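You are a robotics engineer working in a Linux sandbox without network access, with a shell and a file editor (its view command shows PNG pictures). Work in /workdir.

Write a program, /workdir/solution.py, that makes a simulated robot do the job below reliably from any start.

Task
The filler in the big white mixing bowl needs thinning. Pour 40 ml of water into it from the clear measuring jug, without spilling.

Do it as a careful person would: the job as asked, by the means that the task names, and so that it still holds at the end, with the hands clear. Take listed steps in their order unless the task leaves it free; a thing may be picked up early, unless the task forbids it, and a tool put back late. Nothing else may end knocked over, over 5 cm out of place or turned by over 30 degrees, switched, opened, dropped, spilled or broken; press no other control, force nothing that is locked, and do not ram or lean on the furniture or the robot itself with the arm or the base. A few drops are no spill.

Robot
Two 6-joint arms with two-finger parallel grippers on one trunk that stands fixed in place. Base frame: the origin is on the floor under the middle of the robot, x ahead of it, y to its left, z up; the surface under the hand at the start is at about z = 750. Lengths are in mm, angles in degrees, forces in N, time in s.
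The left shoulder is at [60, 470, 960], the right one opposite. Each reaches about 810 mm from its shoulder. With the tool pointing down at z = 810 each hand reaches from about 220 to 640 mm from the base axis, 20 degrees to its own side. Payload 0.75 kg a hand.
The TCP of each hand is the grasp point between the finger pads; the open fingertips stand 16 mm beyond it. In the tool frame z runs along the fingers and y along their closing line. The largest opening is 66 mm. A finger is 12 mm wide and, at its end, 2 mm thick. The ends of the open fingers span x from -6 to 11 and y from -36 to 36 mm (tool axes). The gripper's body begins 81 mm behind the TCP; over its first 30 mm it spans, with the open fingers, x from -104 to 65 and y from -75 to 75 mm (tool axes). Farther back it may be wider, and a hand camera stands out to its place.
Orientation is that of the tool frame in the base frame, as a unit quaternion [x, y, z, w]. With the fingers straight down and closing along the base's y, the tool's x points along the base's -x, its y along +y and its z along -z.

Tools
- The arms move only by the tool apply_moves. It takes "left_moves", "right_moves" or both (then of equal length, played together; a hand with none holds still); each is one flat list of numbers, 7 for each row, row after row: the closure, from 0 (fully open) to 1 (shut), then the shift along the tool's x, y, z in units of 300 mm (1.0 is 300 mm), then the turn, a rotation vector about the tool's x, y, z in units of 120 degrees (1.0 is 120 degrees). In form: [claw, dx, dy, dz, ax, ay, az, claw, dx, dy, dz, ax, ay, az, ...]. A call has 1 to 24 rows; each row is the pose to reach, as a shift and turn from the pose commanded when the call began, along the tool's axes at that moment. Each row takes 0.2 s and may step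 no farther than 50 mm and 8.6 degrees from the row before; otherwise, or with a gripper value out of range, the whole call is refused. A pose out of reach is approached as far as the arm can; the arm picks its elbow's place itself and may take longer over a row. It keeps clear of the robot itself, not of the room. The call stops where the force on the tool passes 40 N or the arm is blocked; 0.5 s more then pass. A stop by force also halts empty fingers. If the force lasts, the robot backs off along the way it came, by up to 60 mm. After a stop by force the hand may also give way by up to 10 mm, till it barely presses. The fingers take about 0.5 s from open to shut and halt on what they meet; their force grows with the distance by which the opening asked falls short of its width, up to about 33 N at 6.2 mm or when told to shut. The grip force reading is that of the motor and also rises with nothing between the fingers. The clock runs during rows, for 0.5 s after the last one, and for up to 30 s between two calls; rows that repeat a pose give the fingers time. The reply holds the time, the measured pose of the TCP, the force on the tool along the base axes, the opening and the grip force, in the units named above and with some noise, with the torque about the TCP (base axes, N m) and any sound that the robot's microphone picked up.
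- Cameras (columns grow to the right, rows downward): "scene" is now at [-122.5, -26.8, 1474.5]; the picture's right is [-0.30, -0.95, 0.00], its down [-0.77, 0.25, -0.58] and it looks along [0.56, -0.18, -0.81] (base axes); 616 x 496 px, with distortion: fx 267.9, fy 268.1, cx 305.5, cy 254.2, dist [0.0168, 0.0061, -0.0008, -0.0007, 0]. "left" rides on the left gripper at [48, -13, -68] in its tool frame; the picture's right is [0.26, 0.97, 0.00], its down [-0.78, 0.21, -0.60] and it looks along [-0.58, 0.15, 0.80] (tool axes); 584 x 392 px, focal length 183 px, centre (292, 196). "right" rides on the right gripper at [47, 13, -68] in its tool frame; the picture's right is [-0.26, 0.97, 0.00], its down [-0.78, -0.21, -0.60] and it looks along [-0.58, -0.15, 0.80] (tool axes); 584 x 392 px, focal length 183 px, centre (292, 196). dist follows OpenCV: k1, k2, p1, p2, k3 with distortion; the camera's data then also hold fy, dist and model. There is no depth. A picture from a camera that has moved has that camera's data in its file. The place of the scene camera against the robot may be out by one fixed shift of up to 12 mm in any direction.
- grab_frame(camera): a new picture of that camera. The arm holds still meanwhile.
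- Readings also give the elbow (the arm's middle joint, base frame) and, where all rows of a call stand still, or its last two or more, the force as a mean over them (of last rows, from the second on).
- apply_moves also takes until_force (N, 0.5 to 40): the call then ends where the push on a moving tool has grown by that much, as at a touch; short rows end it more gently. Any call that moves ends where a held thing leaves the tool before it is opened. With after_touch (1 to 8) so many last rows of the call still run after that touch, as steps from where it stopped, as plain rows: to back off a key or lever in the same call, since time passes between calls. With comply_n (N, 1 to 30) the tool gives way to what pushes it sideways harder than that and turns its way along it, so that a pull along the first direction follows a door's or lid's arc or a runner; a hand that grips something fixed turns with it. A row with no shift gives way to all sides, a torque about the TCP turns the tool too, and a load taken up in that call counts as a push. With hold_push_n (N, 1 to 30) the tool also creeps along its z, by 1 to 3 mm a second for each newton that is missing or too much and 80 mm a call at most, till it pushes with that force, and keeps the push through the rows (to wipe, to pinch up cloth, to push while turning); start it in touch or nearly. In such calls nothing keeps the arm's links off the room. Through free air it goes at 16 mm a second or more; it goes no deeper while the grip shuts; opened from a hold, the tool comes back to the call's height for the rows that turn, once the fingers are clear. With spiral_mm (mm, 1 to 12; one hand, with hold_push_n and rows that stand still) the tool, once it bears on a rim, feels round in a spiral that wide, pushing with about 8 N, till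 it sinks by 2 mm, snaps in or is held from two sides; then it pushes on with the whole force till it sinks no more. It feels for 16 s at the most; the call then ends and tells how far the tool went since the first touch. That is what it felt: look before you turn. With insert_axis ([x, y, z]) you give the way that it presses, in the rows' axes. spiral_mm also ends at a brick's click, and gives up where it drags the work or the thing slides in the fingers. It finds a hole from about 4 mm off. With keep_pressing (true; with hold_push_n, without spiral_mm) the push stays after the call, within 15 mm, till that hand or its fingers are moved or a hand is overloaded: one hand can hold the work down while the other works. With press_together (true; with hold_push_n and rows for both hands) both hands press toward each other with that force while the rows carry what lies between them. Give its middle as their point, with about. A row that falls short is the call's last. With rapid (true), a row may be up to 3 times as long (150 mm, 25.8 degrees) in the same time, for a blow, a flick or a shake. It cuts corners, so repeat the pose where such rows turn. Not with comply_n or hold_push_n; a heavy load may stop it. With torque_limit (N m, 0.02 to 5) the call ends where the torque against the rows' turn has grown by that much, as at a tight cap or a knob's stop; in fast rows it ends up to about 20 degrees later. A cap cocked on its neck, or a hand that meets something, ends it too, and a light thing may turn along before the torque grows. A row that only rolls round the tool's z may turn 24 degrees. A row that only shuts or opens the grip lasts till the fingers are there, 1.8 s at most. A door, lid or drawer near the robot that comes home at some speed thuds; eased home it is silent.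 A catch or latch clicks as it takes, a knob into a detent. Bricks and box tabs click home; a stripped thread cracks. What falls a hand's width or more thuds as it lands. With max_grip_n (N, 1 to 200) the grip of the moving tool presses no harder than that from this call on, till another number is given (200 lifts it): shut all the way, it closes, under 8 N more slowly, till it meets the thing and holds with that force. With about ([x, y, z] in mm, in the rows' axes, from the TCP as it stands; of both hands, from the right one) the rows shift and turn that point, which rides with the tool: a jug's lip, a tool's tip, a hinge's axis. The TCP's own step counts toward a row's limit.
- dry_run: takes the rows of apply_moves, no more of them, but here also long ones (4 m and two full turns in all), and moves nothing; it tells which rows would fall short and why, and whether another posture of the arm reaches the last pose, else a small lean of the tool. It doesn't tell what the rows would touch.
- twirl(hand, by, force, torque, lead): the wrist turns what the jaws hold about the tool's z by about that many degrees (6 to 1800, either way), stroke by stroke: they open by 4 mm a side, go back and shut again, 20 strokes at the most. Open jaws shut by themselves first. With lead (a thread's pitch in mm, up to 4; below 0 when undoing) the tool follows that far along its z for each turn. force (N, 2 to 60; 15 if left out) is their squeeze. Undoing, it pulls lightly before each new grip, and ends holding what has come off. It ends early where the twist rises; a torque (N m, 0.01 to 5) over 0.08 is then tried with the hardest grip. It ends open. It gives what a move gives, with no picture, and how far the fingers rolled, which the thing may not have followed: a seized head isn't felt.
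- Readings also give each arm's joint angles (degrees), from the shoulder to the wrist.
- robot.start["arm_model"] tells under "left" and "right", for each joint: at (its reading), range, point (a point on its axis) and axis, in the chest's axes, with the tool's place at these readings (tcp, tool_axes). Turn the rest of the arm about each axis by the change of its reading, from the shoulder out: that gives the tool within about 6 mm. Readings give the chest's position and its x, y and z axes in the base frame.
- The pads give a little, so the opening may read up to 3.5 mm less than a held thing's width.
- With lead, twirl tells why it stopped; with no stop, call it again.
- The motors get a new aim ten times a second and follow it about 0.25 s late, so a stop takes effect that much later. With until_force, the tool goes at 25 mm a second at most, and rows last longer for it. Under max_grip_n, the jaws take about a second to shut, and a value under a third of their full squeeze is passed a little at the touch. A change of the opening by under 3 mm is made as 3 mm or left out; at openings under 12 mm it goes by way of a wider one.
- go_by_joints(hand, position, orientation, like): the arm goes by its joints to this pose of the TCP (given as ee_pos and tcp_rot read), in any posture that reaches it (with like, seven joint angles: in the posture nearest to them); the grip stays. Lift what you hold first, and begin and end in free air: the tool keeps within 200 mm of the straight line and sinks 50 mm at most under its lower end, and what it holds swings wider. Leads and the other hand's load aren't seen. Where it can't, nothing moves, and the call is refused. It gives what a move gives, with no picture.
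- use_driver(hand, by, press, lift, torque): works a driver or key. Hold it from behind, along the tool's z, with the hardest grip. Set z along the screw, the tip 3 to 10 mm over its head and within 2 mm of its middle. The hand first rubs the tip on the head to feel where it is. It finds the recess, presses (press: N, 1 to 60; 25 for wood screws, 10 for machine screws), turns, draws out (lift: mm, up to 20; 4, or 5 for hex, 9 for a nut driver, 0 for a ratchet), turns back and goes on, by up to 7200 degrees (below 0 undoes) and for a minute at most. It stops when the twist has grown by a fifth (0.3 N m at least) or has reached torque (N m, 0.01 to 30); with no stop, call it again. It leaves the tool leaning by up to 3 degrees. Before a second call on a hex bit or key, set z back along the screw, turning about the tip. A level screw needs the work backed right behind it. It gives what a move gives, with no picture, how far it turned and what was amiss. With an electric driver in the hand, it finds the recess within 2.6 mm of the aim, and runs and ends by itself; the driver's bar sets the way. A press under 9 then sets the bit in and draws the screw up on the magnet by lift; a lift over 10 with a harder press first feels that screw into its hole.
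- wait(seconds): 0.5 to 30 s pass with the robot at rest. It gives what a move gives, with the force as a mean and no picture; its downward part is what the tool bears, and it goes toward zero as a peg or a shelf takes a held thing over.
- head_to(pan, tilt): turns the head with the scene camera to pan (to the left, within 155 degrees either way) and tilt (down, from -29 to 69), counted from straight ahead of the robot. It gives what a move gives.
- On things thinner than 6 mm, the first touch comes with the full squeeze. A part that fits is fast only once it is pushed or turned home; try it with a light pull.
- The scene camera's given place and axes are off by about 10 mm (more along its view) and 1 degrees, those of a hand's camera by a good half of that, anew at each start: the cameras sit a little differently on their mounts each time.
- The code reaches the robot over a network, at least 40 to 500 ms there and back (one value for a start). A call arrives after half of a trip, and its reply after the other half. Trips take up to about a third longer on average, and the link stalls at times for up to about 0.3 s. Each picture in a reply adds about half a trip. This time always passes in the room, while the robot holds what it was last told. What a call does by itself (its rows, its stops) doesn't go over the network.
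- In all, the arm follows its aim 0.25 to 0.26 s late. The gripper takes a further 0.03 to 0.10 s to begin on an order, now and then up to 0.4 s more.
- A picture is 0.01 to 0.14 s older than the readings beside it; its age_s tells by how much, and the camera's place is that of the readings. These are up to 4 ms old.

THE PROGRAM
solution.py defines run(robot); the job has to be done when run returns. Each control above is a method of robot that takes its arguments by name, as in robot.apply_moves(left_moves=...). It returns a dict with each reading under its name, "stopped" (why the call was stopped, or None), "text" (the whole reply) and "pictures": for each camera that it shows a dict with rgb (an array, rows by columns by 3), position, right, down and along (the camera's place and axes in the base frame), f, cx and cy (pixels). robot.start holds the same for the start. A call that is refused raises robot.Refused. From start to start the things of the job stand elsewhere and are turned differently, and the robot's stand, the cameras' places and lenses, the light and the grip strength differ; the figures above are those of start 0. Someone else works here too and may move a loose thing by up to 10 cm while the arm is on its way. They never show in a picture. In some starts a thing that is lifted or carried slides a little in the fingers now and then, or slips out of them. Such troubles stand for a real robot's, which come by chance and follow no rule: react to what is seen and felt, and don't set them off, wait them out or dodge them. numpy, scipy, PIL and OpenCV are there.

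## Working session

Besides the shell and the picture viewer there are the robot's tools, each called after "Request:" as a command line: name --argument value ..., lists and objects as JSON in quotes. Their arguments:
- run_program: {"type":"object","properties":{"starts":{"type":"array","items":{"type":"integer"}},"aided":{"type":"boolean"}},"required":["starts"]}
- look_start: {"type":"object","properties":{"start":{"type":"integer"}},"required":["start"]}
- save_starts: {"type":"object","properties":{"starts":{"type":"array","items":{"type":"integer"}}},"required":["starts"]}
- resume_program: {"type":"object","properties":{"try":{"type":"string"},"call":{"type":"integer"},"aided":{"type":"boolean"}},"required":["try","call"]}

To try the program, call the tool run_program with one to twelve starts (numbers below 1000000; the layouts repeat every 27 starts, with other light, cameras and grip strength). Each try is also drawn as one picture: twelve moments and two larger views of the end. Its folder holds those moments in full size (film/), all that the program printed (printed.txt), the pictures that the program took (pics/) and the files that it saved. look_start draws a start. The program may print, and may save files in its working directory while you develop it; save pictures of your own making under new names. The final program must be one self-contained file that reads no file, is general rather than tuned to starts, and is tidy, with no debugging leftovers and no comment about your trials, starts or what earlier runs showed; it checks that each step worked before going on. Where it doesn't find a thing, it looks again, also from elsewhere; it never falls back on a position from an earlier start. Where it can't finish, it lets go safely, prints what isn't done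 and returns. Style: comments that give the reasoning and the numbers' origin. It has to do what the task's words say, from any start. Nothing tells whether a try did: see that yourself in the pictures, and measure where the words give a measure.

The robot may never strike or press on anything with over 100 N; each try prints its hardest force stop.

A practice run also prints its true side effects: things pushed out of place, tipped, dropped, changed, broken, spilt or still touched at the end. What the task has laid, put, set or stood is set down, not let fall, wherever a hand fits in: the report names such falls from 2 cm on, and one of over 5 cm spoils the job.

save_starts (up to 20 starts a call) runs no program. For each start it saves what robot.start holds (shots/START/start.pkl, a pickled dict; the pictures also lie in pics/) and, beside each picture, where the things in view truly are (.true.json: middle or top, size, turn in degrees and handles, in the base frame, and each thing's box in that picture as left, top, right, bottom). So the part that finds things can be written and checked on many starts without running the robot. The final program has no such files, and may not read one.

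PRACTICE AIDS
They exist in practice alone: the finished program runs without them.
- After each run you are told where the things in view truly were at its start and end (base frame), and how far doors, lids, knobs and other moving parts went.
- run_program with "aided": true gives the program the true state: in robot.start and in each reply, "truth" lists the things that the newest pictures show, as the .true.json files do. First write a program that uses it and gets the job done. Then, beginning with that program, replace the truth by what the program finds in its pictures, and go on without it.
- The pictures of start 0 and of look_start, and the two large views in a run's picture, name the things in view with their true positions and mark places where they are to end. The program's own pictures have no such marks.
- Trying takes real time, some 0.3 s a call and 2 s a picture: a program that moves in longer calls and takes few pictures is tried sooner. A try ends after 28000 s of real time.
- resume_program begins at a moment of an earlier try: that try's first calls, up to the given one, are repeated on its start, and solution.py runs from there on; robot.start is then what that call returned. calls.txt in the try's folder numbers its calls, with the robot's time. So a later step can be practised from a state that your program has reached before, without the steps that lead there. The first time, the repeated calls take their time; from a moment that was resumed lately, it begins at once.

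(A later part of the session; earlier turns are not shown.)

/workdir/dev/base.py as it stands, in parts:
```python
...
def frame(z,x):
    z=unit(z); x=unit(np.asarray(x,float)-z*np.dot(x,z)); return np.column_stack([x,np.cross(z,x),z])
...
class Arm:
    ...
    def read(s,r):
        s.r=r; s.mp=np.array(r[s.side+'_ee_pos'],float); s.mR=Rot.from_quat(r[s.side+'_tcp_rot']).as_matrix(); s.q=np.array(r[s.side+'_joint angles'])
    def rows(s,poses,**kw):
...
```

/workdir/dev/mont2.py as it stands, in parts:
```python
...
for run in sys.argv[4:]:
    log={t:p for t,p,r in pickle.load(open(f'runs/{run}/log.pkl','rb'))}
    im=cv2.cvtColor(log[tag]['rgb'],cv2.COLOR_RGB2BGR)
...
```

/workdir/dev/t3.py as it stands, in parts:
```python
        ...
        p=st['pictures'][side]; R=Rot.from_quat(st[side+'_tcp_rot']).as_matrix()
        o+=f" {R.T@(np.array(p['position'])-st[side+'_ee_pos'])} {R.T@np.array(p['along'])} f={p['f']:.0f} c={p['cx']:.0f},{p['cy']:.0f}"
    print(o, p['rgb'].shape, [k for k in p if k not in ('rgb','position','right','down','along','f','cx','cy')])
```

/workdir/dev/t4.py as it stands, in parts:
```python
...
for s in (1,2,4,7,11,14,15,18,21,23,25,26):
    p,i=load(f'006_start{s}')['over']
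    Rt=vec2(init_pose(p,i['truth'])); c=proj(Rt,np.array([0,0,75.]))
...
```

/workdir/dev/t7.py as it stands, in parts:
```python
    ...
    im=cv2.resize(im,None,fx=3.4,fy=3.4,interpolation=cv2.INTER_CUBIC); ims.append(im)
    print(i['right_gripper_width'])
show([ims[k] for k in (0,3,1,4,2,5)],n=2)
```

View /workdir/dev/m.png

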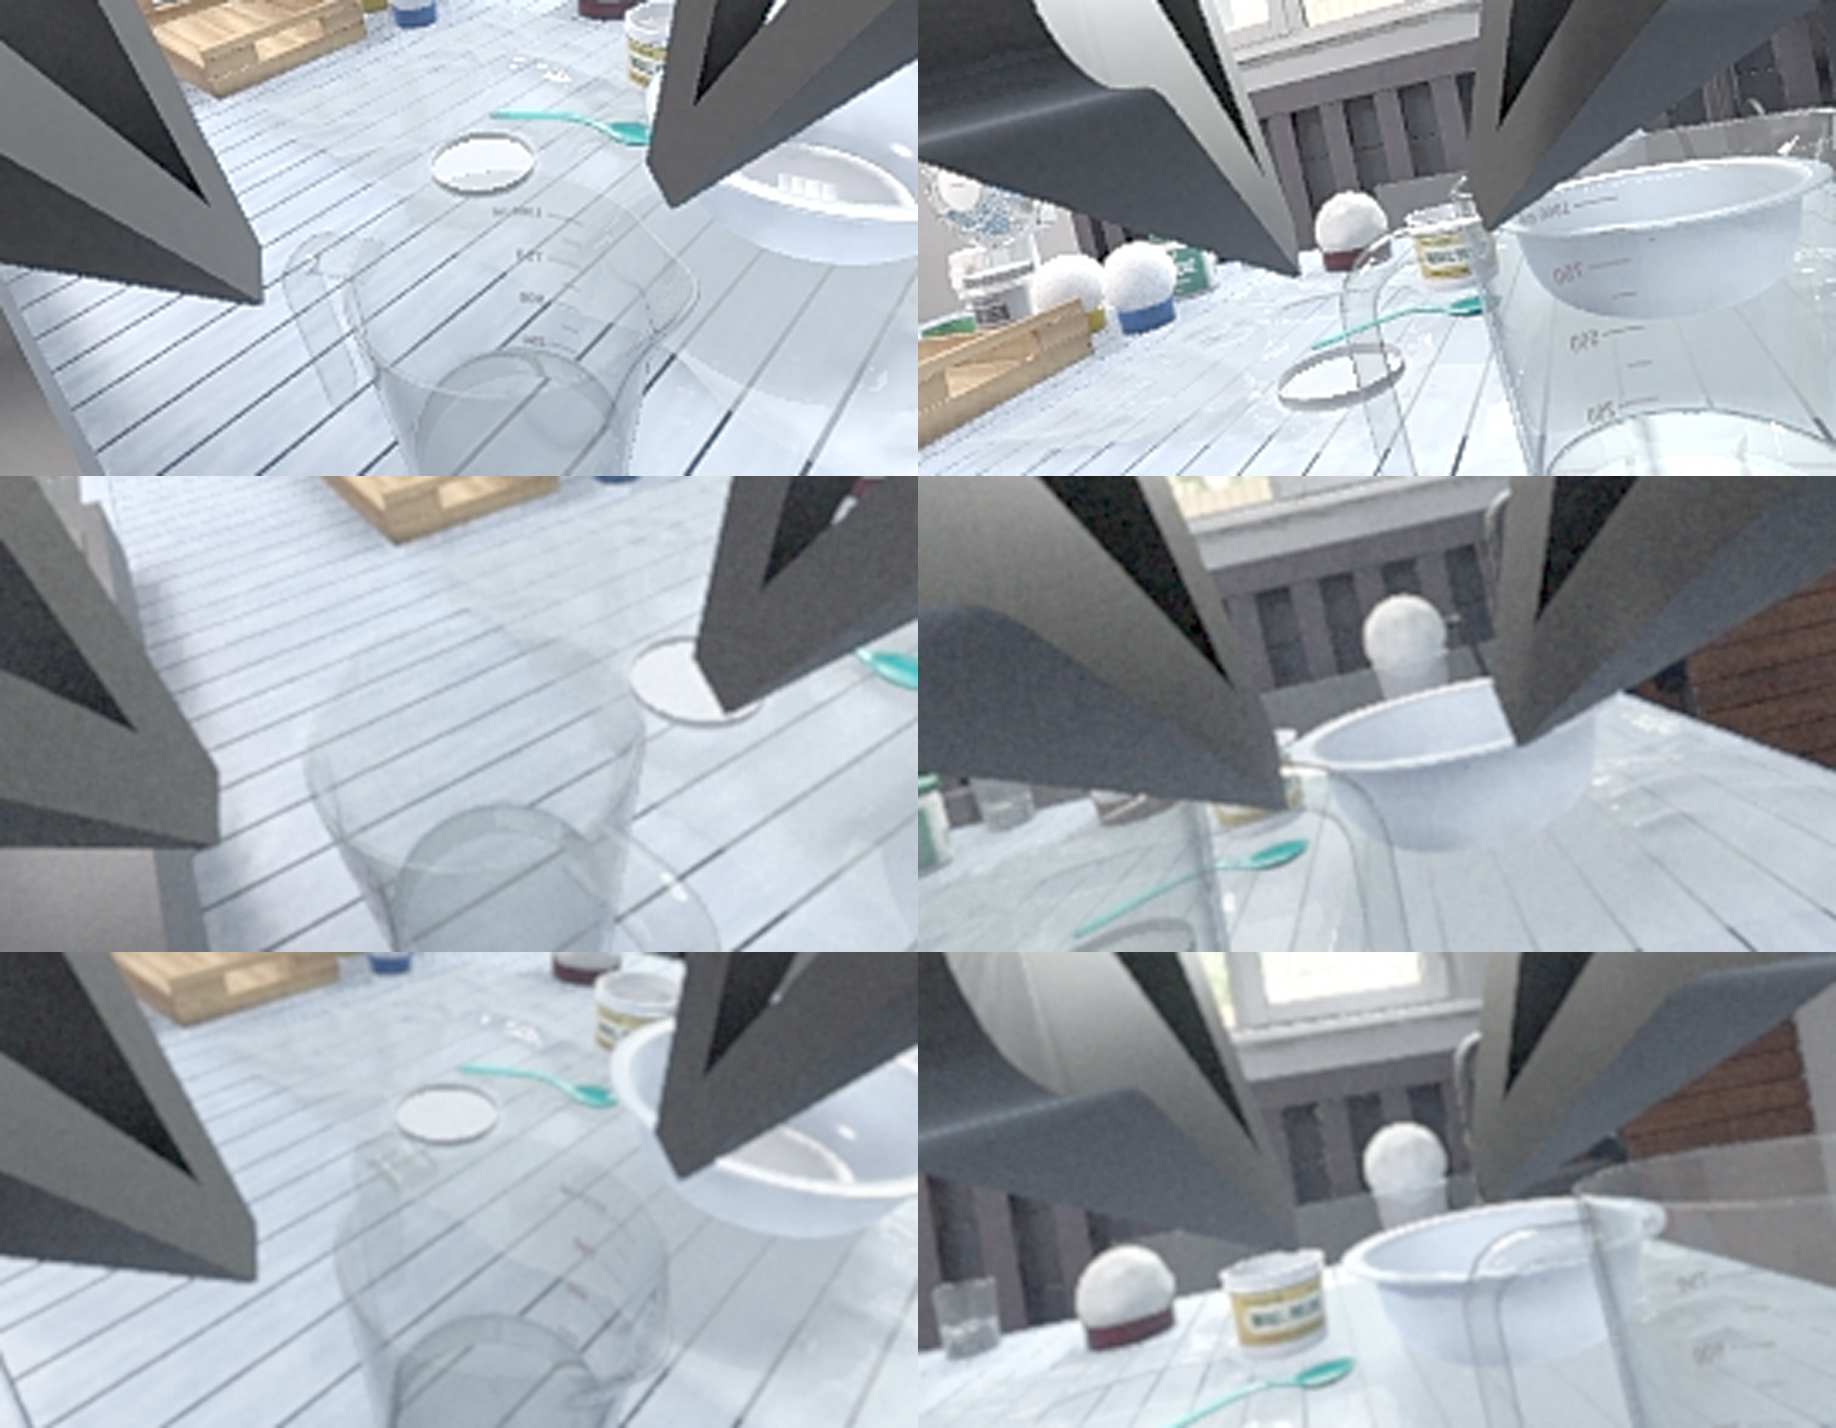

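```bash
cd /workdir; cat > dev/vis.py <<'E'
import cv2
import numpy as np
from scipy.spatial.transform import Rotation

UP = np.array([0.0, 0.0, 1.0])
TABLE = 750.0


def unit(v):
    v = np.asarray(v, float)
    return v / np.linalg.norm(v, axis=-1, keepdims=True)


def level_dir(degrees):
    a = np.radians(degrees)
    return np.stack([np.cos(a), np.sin(a), 0 * a], -1)


def heading(v):
    return np.degrees(np.arctan2(v[1], v[0]))


def turn(vector):
    """Rotation matrix (or matrices) of a rotation vector in degrees."""
    return Rotation.from_rotvec(vector, degrees=True).as_matrix()


def turn_vector(matrix):
    return Rotation.from_matrix(matrix).as_rotvec(degrees=True)


def smooth(image, sigma):
    return cv2.GaussianBlur(image, (0, 0), sigma) if sigma else image


def sample(image, uv):
    return cv2.remap(image, uv.astype(np.float32), None, cv2.INTER_LINEAR, borderValue=0)


# name: (channel, slope per pixel that counts half, does the sign matter)
CUES = {"finger": ("light", 0.08, True), "dark": ("table", 0.012, True), "line": ("light", 0.015, False),
        "blue": ("blue", 0.005, True), "tint": ("blue", 0.005, False), "red": ("red", 0.05, True)}


class Picture:
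    def __init__(self, data, gap=5):
        left, _, right = np.linalg.svd([data["right"], data["down"], data["along"]])
        self.axes = left @ right
        self.eye = np.array(data["position"], float)
        self.focal = np.array([data["f"], data.get("fy", data["f"])])
        self.centre = np.array([data["cx"], data["cy"]]) - 0.5
        self.dist = data.get("dist", [0, 0])[:2]
        self.rgb = data["rgb"]
        red, green, blue = cv2.split(np.log(smooth(data["rgb"].astype(np.float32), 0.7) + 10))
        light = (red + green + blue) / 3
        disc = cv2.getStructuringElement(cv2.MORPH_ELLIPSE, (gap, gap))
        table = cv2.morphologyEx(light, cv2.MORPH_CLOSE, disc)
        redness = red - green
        self.lit = cv2.erode((table > np.percentile(table, 92) - 0.75).astype(np.float32), np.ones((gap, gap)))
        self.channels = {"light": light, "table": table, "blue": smooth(blue - green, 0.7),
                         "red": smooth(redness, 0.4) - cv2.morphologyEx(smooth(redness, 1.0), cv2.MORPH_OPEN, np.ones((7, 7)))}
        self.maps = {}

    def project(self, points):
        local = (points - self.eye) @ self.axes.T
        xy = local[..., :2] / np.maximum(local[..., 2:], 5)
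        if any(self.dist):
            r2 = np.minimum((xy ** 2).sum(-1, keepdims=True), 3)
            xy = xy * (1 + self.dist[0] * r2 + self.dist[1] * r2 ** 2)
        return xy * self.focal + self.centre

    def slope(self, cue):
        if cue not in self.maps:
            channel = self.channels[CUES[cue][0]]
            if cue == "red":
                self.maps[cue] = channel - smooth(channel, 3)
            else:
                slope = np.dstack([cv2.Scharr(channel, -1, 1, 0), cv2.Scharr(channel, -1, 0, 1)]) / 32
                self.maps[cue] = slope * self.lit[..., None] if cue == "dark" else slope
        return self.maps[cue]

    def harmonics(self, cue, blur):
        if (cue, blur) not in self.maps:
            _, half, signed = CUES[cue]
            if blur:
                maps = [(k, smooth(m, blur) * max(1, blur)) for k, m in self.harmonics(cue, 0)]
            elif cue == "red":
                red = self.channels["red"].clip(0) ** 2
                red = red / (cv2.dilate(red, np.ones((3, 3))) + half ** 2)
                maps = [(0, np.dstack([red - smooth(red, 8), 0 * red]))]
            else:
                slope = self.slope(cue)
                size = np.hypot(slope[..., 0], slope[..., 1])
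                angle = np.arctan2(slope[..., 1], slope[..., 0])
                strength = size ** 2 / (cv2.dilate(size, np.ones((3, 3))) ** 2 + half ** 2)
                maps = [(k, np.dstack([np.cos(k * angle), np.sin(k * angle)]) * (w * strength)[..., None])
                        for k, w in zip((1, 3, 5) if signed else (2, 4, 6), (0.45, 0.35, 0.2))]
            self.maps[cue, blur] = maps
        return self.maps[cue, blur]


class Outline:
    """Short strokes: where they are, how they run, and what should be seen there."""

    def __init__(self):
        self.points, self.runs = np.zeros((0, 3)), np.zeros((0, 3))
        self.cues, self.parts, self.weights = np.zeros(0, "U8"), np.zeros(0, "U8"), np.zeros(0)

    def add(self, part, line, cue, weight=1.0):
        line = np.asarray(line, float)
        n = len(line) - 1
        self.points = np.vstack([self.points, (line[1:] + line[:-1]) / 2])
        self.runs = np.vstack([self.runs, np.diff(line, axis=0)])
        self.cues = np.append(self.cues, [cue] * n)
        self.parts = np.append(self.parts, [part] * n)
        self.weights = np.append(self.weights, np.full(n, weight))


def normals(picture, model, state, outline):
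    """Picture places of the strokes, and their unit normals toward the brighter (bluer) side."""
    uv = picture.project(model.place(state[None], outline, outline.points))[0]
    ahead = picture.project(model.place(state[None], outline, outline.points + 0.1 * outline.runs))[0]
    run = unit(ahead - uv + 1e-9)
    return uv, np.column_stack([-run[:, 1], run[:, 0]])


def support(picture, model, states, outline, blur, normal):
    """How well each stroke is borne out (-1 to 1), for each state."""
    uv = picture.project(model.place(states, outline, outline.points))
    angle = np.arctan2(normal[..., 1], normal[..., 0])
    result = np.zeros(uv.shape[:2])
    for cue in set(outline.cues):
        own = outline.cues == cue
        for k, image in picture.harmonics(cue, blur):
            value = sample(image, uv[:, own])
            result[:, own] += value[..., 0] * np.cos(k * angle[..., own]) + value[..., 1] * np.sin(k * angle[..., own])
    return result


def score(picture, model, state, blur=0.7):
    outline = model.outline(picture, state)
    found = support(picture, model, state[None], outline, blur, normals(picture, model, state, outline)[1])[0]
    return found @ outline.weights, {part: found[outline.parts == part].mean() for part in set(outline.parts)}


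def search(picture, model, state, spread, rng, blurs=(4, 4, 4, 3, 3, 2, 2, 2, 1.3, 1.3, 1.3, 0.7, 0.7, 0.7), count=500):
    """Cross-entropy search: draw states, keep the best, draw again around those, on ever sharper maps."""
    weight = np.linalg.inv(model.prior)
    for blur in blurs:
        outline = model.outline(picture, state)
        states = rng.multivariate_normal(state, spread, count, method="cholesky")
        away = states - model.expected
        scores = support(picture, model, states, outline, blur, normals(picture, model, state, outline)[1]) @ outline.weights
        scores -= 0.5 * ((away @ weight) * away).sum(1)
        best = states[np.argsort(-scores)[:count // 12]]
        spread = 0.3 * spread + 0.7 * (best - state).T @ (best - state) / len(best)
        state = best.mean(0)
    return state


def edge_offsets(picture, outline, uv, normal, reach):
    """Distance along each stroke's normal to the nearest fitting edge, and how clear that edge is (0 to 1)."""
    steps = np.arange(-3 * reach, 3 * reach + 0.1, 0.2)
    run = np.column_stack([normal[:, 1], -normal[:, 0]])
    offset, clear = np.zeros(len(uv)), np.zeros(len(uv))
    for cue in set(outline.cues):
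        own = outline.cues == cue
        _, half, signed = CUES[cue]
        places = uv[own, None] + steps[:, None] * normal[own, None]
        value = np.mean([sample(picture.slope(cue), places + s * run[own, None]) for s in (-1.5, 0, 1.5)], 0)
        if cue != "red":
            across = (value * normal[own, None]).sum(-1)
            value = (across if signed else np.abs(across)) * across ** 2 / ((value ** 2).sum(-1) + 1e-12)
        strength = value.clip(0) / (np.abs(value) + half)
        peak = (value[:, 1:-1] > value[:, :-2]) & (value[:, 1:-1] >= value[:, 2:])
        merit = peak * strength[:, 1:-1] * np.exp(-0.5 * (steps[1:-1] / reach) ** 2)
        row, best = np.arange(own.sum()), merit.argmax(1) + 1
        before, at, after = (value[row, best + k] for k in (-1, 0, 1))
        offset[own] = steps[best] + 0.1 * (after - before) / np.maximum(2 * at - before - after, 1e-9)
        clear[own] = (merit.max(1) > 0) * strength[row, best] ** 2
    return offset * (clear > 0), clear


def refine(picture, model, state, reaches=(2, 1.5, 1.2, 1, 1, 1)):
    """Robust least squares on the strokes' distances to the edges; gives the state and its covariance."""
    weight = np.linalg.inv(model.prior)
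    nudge = 0.01 * np.sqrt(np.diag(model.prior))
    for reach in reaches:
        outline = model.outline(picture, state)
        uv, normal = normals(picture, model, state, outline)
        offset, clear = edge_offsets(picture, outline, uv, normal, reach)
        moved = picture.project(model.place(state + np.diag(nudge), outline, outline.points))
        jacobian = ((moved - uv) * normal).sum(-1).T / nudge
        change = np.zeros(len(state))
        for _ in range(4):
            miss = offset - jacobian @ change
            trust = outline.weights * clear / (1 + (miss / (0.5 * reach)) ** 2) ** 2 / 0.6 ** 2
            information = jacobian.T @ (trust[:, None] * jacobian) + weight
            change = np.linalg.solve(information, jacobian.T @ (trust * offset) - weight @ (state - model.expected))
        state = state + change
    return state, np.linalg.inv(information)


# Outline of the open fingertips as the right camera sees it, in the tool frame.
FINGERS = [[(12, 42, -8), (6, 35, 16), (-4, 33, 16), (-11, 33, -8)],
           [(-11, -33, -8), (-4, -33, 16), (6, -35, 16), (12, -42, -8)]]


class Fingers:
    """State: how far the camera truly sits from its stated place (3, camera axes) and how it is turned (3)."""

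    def __init__(self, picture, tcp, tool, opening=66.0):
        self.picture, self.tcp, self.tool, self.opening = picture, tcp, tool, opening
        self.expected = np.zeros(6)
        self.prior = np.diag([4, 4, 9, 0.5, 0.5, 0.5]) ** 2

    def outline(self, picture, state):
        outline = Outline()
        for corners in np.array(FINGERS, float):
            corners[:, 1] -= np.sign(corners[:, 1]) * (66 - self.opening) / 2
            for start, end, pieces in zip(corners, corners[1:], (12, 4, 12)):
                outline.add("finger", np.linspace(start, end, pieces + 1) @ self.tool.T + self.tcp, "finger")
        return outline

    def place(self, states, outline, points):
        eye, axes = self.picture.eye, self.picture.axes
        local = (points - eye) @ axes.T - states[:, None, :3]
        return local @ turn(states[:, 3:]) @ axes + eye
E
cat > dev/dv.py <<'E'
import pickle,sys,time,json,glob
exec(open('dev/vis.py').read())
np.set_printoptions(precision=2, suppress=True, linewidth=170)
from scipy.optimize import least_squares
def load(run): return {t:(p,r) for t,p,r in pickle.load(open(f'runs/{run}/log.pkl','rb'))}
S6=[f'006_start{s}' for s in (1,2,4,7,11,14,15,18,21,23,25,26)]
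def tool(i,side='right'): return np.array(i[side+'_ee_pos'],float),Rotation.from_quat(i[side+'_tcp_rot']).as_matrix()
def show(ims,name='dev/m.png',n=3):
    ims=list(ims)
    while len(ims)%n: ims.append(np.zeros_like(ims[0]))
    cv2.imwrite(name,np.vstack([np.hstack(ims[i:i+n]) for i in range(0,len(ims),n)]))
COL={'finger':(0,255,255),'dark':(0,255,255),'line':(0,255,0),'blue':(255,0,255),'tint':(0,128,255),'red':(255,255,0)}
def draw(pic,model,state,size=480,box=None,flip=True,enh=False,text='',dots=True):
    o=model.outline(pic,state); uv,n=normals(pic,model,state,o); H,W=pic.rgb.shape[:2]
    if box is None:
        a=uv[(uv[:,0]>0)&(uv[:,0]<W)&(uv[:,1]>0)&(uv[:,1]<H)]
        if len(a)<2: a=np.array([[0,0],[W,H]])
        c=(a.min(0)+a.max(0))/2; h=(a.max(0)-a.min(0)).max()/2+8
    else: c=np.array(box[:2]); h=box[2]
    s=size/(2*h)*(-1 if flip else 1); M=np.array([[s,0,size/2-s*c[0]],[0,s,size/2-s*c[1]]])
    im=cv2.warpAffine(cv2.cvtColor(pic.rgb,cv2.COLOR_RGB2BGR),M,(size,size),flags=cv2.INTER_CUBIC)
    if enh: im=np.clip(128+2.5*(im.astype(np.float32)-cv2.GaussianBlur(im,(0,0),25)),0,255).astype(np.uint8)
    for q,cue in zip(uv@M[:,:2].T+M[:,2],o.cues):
        if dots and np.abs(q).max()<5000: cv2.circle(im,(int(q[0]*16),int(q[1]*16)),20,COL[cue],-1,cv2.LINE_AA,4)
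    cv2.putText(im,text,(4,16),0,0.55,(0,0,255),2)
    return im
def truth(i,name='jug'):
    j=[t for t in i['truth'] or [] if name in t['name']]
    return j[0] if j else None
E
cat > dev/h1.py <<'E'
exec(open('dev/dv.py').read())
rng=np.random.default_rng(0); ims=[]
for run in S6:
    p,i=load(run)['over']; pic=Picture(p); m=Fingers(pic,*tool(i)); t=time.time()
    s=search(pic,m,m.expected,m.prior,rng,blurs=(8,8,6,6,4,4,3,3,2,2,1.3,1.3)); s2,c=refine(pic,m,s,(3,3,2,2))
    print(run,s,s2,score(pic,m,s2),time.time()-t); ims.append(draw(pic,m,s2))
show(ims,n=4)
E
python dev/h1.py
```

```text
006_start1 [ 4.37  3.41 -1.96  0.07  0.04  0.34] [ 4.63  3.52 -1.74  0.24 -0.05  0.5 ] (np.float64(29.850050788239127), {np.str_('finger'): np.float64(0.5330366212185559)}) 0.16851592063903809
006_start2 [-4.05  0.06  8.35  0.16 -0.08 -0.07] [-4.    0.4   8.33  0.4  -0.12 -0.13] (np.float64(26.728456022588055), {np.str_('finger'): np.float64(0.4772938575462153)}) 0.11211204528808594
006_start4 [-2.09 -1.59 -0.97  0.11 -0.   -0.1 ] [-1.95 -1.29 -1.05  0.32 -0.07 -0.18] (np.float64(24.031901056320322), {np.str_('finger'): np.float64(0.4291410902914343)}) 0.11498618125915527
006_start7 [ 0.25  2.76  2.96  0.07 -0.    0.1 ] [ 0.3   2.78  3.13  0.14 -0.03  0.11] (np.float64(26.427751616195017), {np.str_('finger'): np.float64(0.47192413600348243)}) 0.10282492637634277
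006_start11 [-2.5   5.3   9.24 -0.05 -0.18  0.51] [-2.31  5.12  9.33 -0.13 -0.26  0.68] (np.float64(25.970547392268035), {np.str_('finger'): np.float64(0.4637597748619293)}) 0.1174774169921875
006_start14 [1.26 3.98 2.13 0.03 0.   0.19] [ 1.41  4.21  1.96  0.13 -0.08  0.2 ] (np.float64(25.920610404447416), {np.str_('finger'): np.float64(0.46286804293656086)}) 0.1221466064453125
006_start15 [-2.45  0.94  2.95  0.05 -0.03 -0.08] [-2.24  0.93  3.13  0.12 -0.12 -0.06] (np.float64(27.818871650365516), {np.str_('finger'): np.float64(0.4967655651850985)}) 0.12079238891601562
006_start18 [ 1.35  0.11  1.4   0.05  0.07 -0.11] [ 1.37  0.41  1.27  0.24  0.07 -0.14] (np.float64(23.873827816108395), {np.str_('finger'): np.float64(0.4263183538590784)}) 0.1227717399597168
006_start21 [ 0.53 -2.84 -4.72  0.21  0.02  0.02] [ 0.9  -2.02 -5.17  0.71 -0.07  0.09] (np.float64(22.384255695227466), {np.str_('finger'): np.float64(0.3997188517004905)}) 0.10905957221984863
006_start23 [-4.73  0.2  -2.25  0.12 -0.12  0.  ] [-4.59  0.56 -2.4   0.34 -0.18 -0.02] (np.float64(24.01722633410241), {np.str_('finger'): np.float64(0.4288790416804002)}) 0.1070852279663086
006_start25 [ 4.5   4.69 11.14 -0.21  0.23 -0.25] [ 4.47  4.16 11.25 -0.59  0.23 -0.34] (np.float64(24.410833075642696), {np.str_('finger'): np.float64(0.43590773349361955)}) 0.09728121757507324
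006_start26 [-0.59  0.99 17.35 -0.05 -0.11  0.47] [-0.29  0.86 17.63  0.   -0.28  0.53] (np.float64(27.326016667342518), {np.str_('finger'): np.float64(0.48796458334540194)}) 0.10744595527648926
```

View /workdir/dev/m.png

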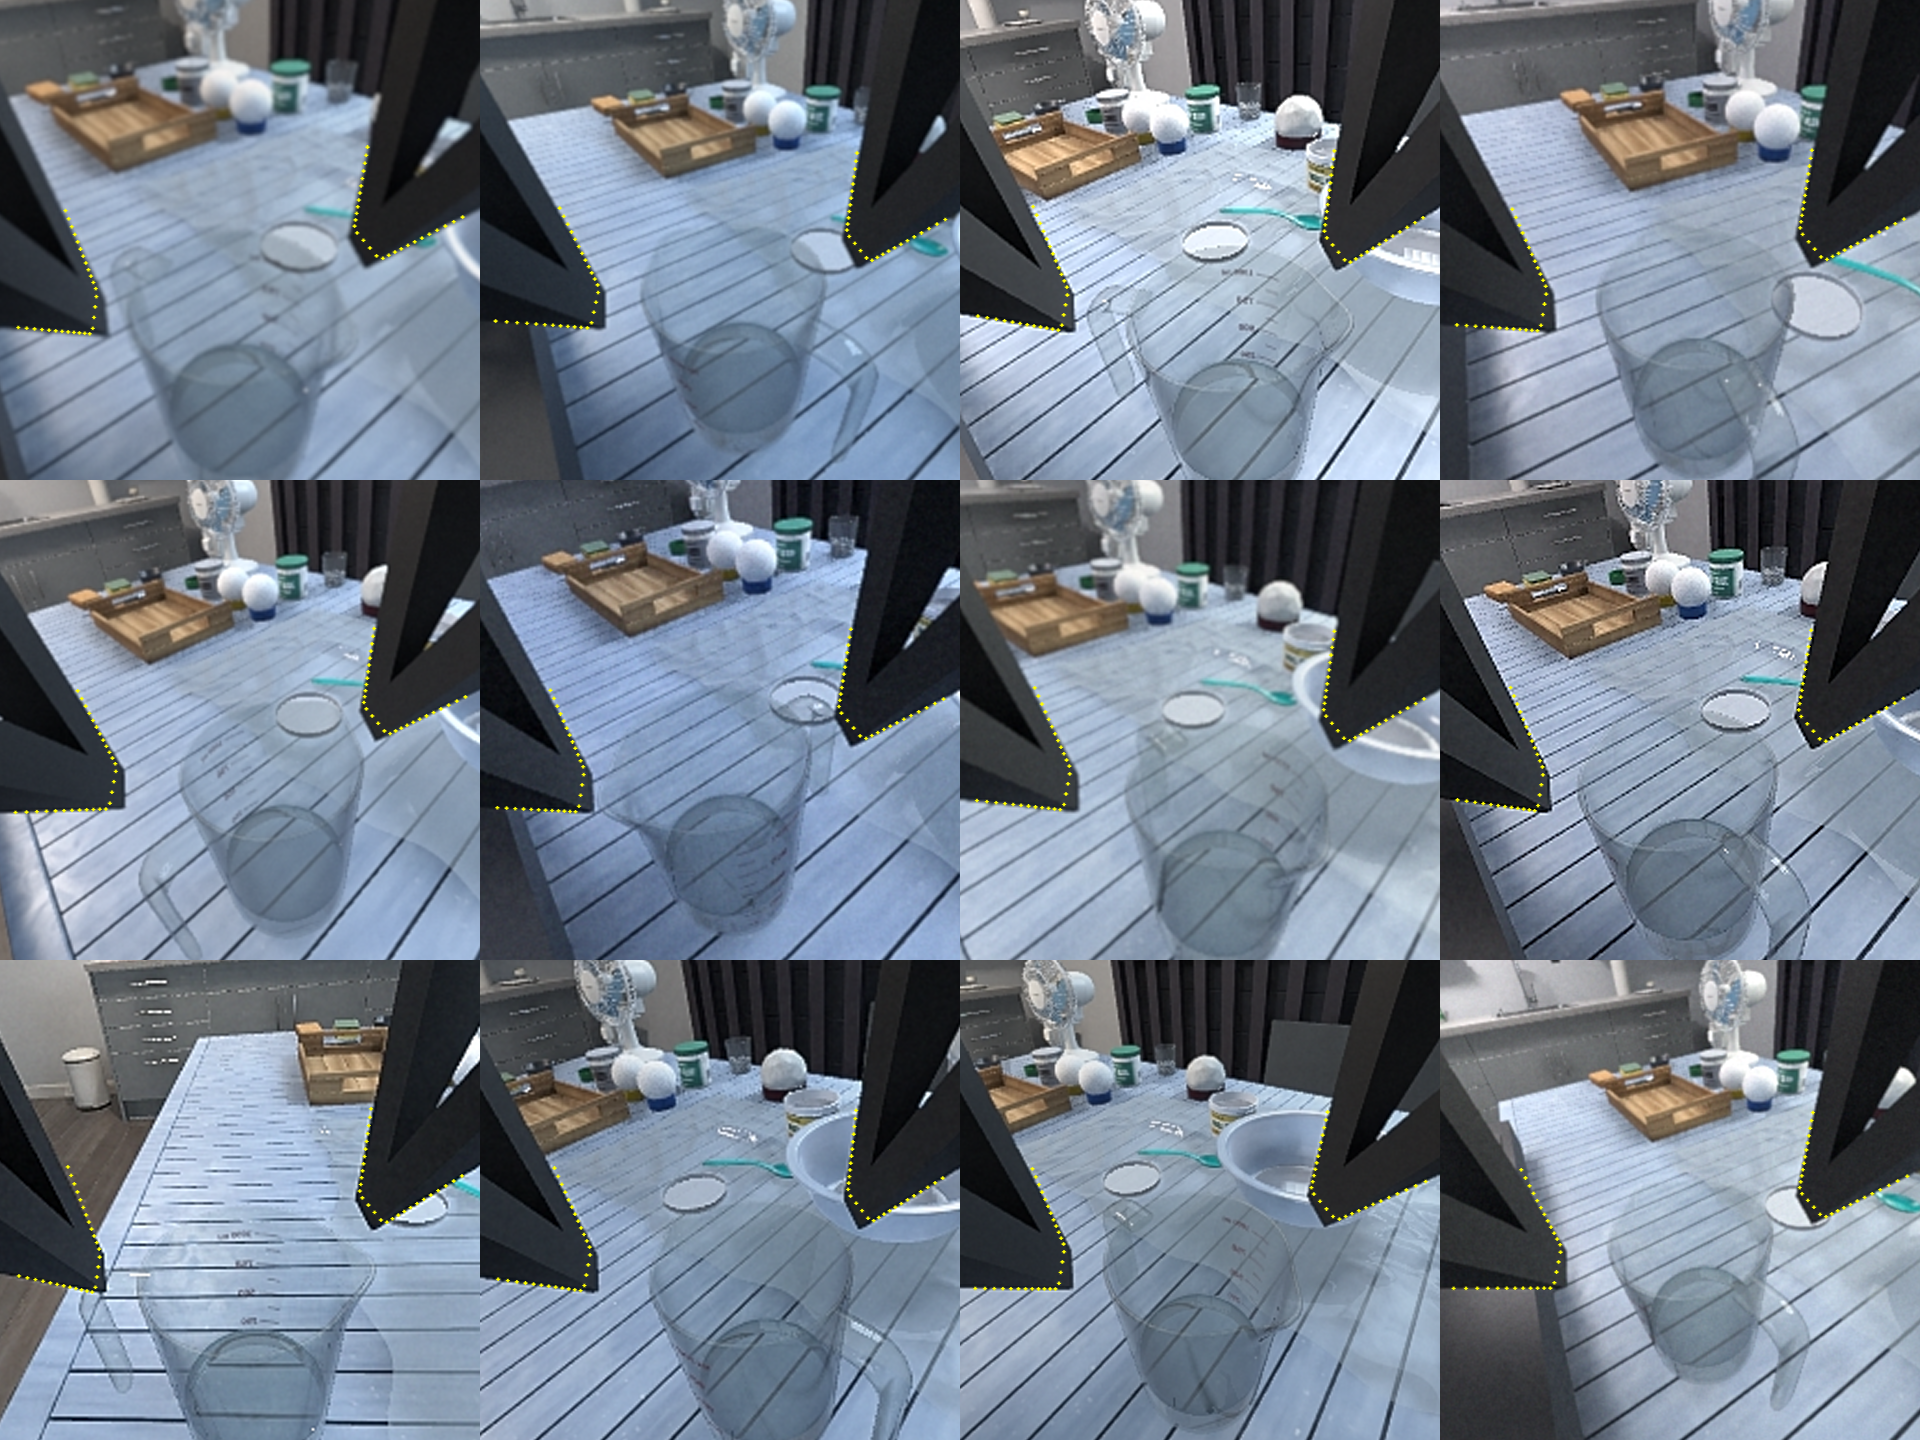

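```bash
cd /workdir; python - <<'E'
s=open('dev/vis.py').read()
s=s.replace('"finger": ("light", 0.08, True)','"finger": ("plain", 0.03, True)').replace('self.channels = {"light": light,','self.channels = {"plain": np.exp(light - np.percentile(light, 92)), "light": light,')
open('dev/vis.py','w').write(s)
E
cat > dev/h2.py <<'E'
exec(open('dev/dv.py').read())
rng=np.random.default_rng(0); items=[]; st=[]
for g,run in enumerate(S6):
    L=load(run)
    for t in ('over','p110','p60','p35'):
        p,i=L[t]; pic=Picture(p); m=Fingers(pic,*tool(i),i['right_gripper_width']); items.append((g,pic,m))
        if t=='over': st.append(refine(pic,m,search(pic,m,m.expected,m.prior,rng,blurs=(8,8,6,6,4,4,3,3,2,2,1.3,1.3)),(3,3,2,2))[0])
F0=np.array(FINGERS,float); x=np.r_[F0.ravel(),np.ravel(st)]
sig=np.ones((2,4,3))*6; sig[0,1:3,2]=sig[1,1:3,2]=1.0; sig[0,0,2]=sig[0,3,2]=sig[1,0,2]=sig[1,3,2]=.1; sig[0,2:,1]=sig[1,:2,1]=.3
for reach in (3,2,1.5,1,1):
    FINGERS=x[:24].reshape(2,4,3); obs=[]
    for g,pic,m in items:
        s=x[24+6*g:][:6]; o=m.outline(pic,s); uv,n=normals(pic,m,s,o); off,cl=edge_offsets(pic,o,uv,n,reach); obs.append((uv+off[:,None]*n,n,cl))
    def res(x):
        global FINGERS
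        FINGERS=x[:24].reshape(2,4,3); out=[((FINGERS-F0)/sig).ravel()]
        for (g,pic,m),(e,n,cl) in zip(items,obs):
            s=x[24+6*g:][:6]; o=m.outline(pic,s); uv=pic.project(m.place(s[None],o,o.points))[0]
            d=((uv-e)*n).sum(1); out.append(np.sqrt(cl)*d/np.sqrt(1+(d/reach)**2)/0.6)
        out.append((x[24:].reshape(-1,6)/[4,4,9,.5,.5,.5]).ravel())
        return np.concatenate(out)
    r=least_squares(res,x,max_nfev=4); x=r.x; print(reach,r.cost)
FINGERS=x[:24].reshape(2,4,3); print(FINGERS.round(1).tolist()); S=x[24:].reshape(-1,6); print(S,S.mean(0),S.std(0))
show([draw(pic,m,S[g],size=400) for g,pic,m in items[::2][:8]+items[-8:]],n=4)
E
time python dev/h2.py
```

```text
3 1672.8517759341398
2 842.2681685995575
1.5 549.3048516269032
1 333.61281795761136
1 328.15273053660104
[[[13.2, 45.0, -8.0], [9.2, 32.9, 15.6], [-1.4, 32.9, 15.3], [-9.2, 34.9, -8.0]], [[-7.8, -34.4, -8.0], [-1.5, -33.3, 15.7], [8.8, -33.2, 15.6], [13.5, -44.3, -8.0]]]
[[  4.06   3.82  -9.41   0.05  -0.05   0.41]
 [ -5.49   0.62   2.14   0.35   0.14  -0.41]
 [ -3.12  -2.52  -7.36  -0.29   0.02  -0.27]
 [ -0.44   2.84  -3.45  -0.09   0.01   0.01]
 [ -3.62   6.54   2.71   0.04   0.09   0.59]
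 [ -0.59   4.42  -4.84   0.1    0.61   0.16]
 [ -2.31   0.52  -3.57  -0.34  -0.43  -0.15]
 [ -0.15  -0.34  -4.76  -0.24   0.51  -0.2 ]
 [  1.2   -3.69 -10.62   0.04  -0.64  -0.14]
 [ -5.11  -0.02  -8.92  -0.05  -0.34  -0.08]
 [  4.91   4.61   5.77  -0.19  -0.23  -0.51]
 [ -1.9    1.18  12.29   0.18   0.18   0.42]] [-1.05  1.5  -2.5  -0.04 -0.01 -0.01] [3.13 2.91 6.63 0.2  0.35 0.33]
real	0m24.162s
user	0m24.943s
sys	0m1.075s
```

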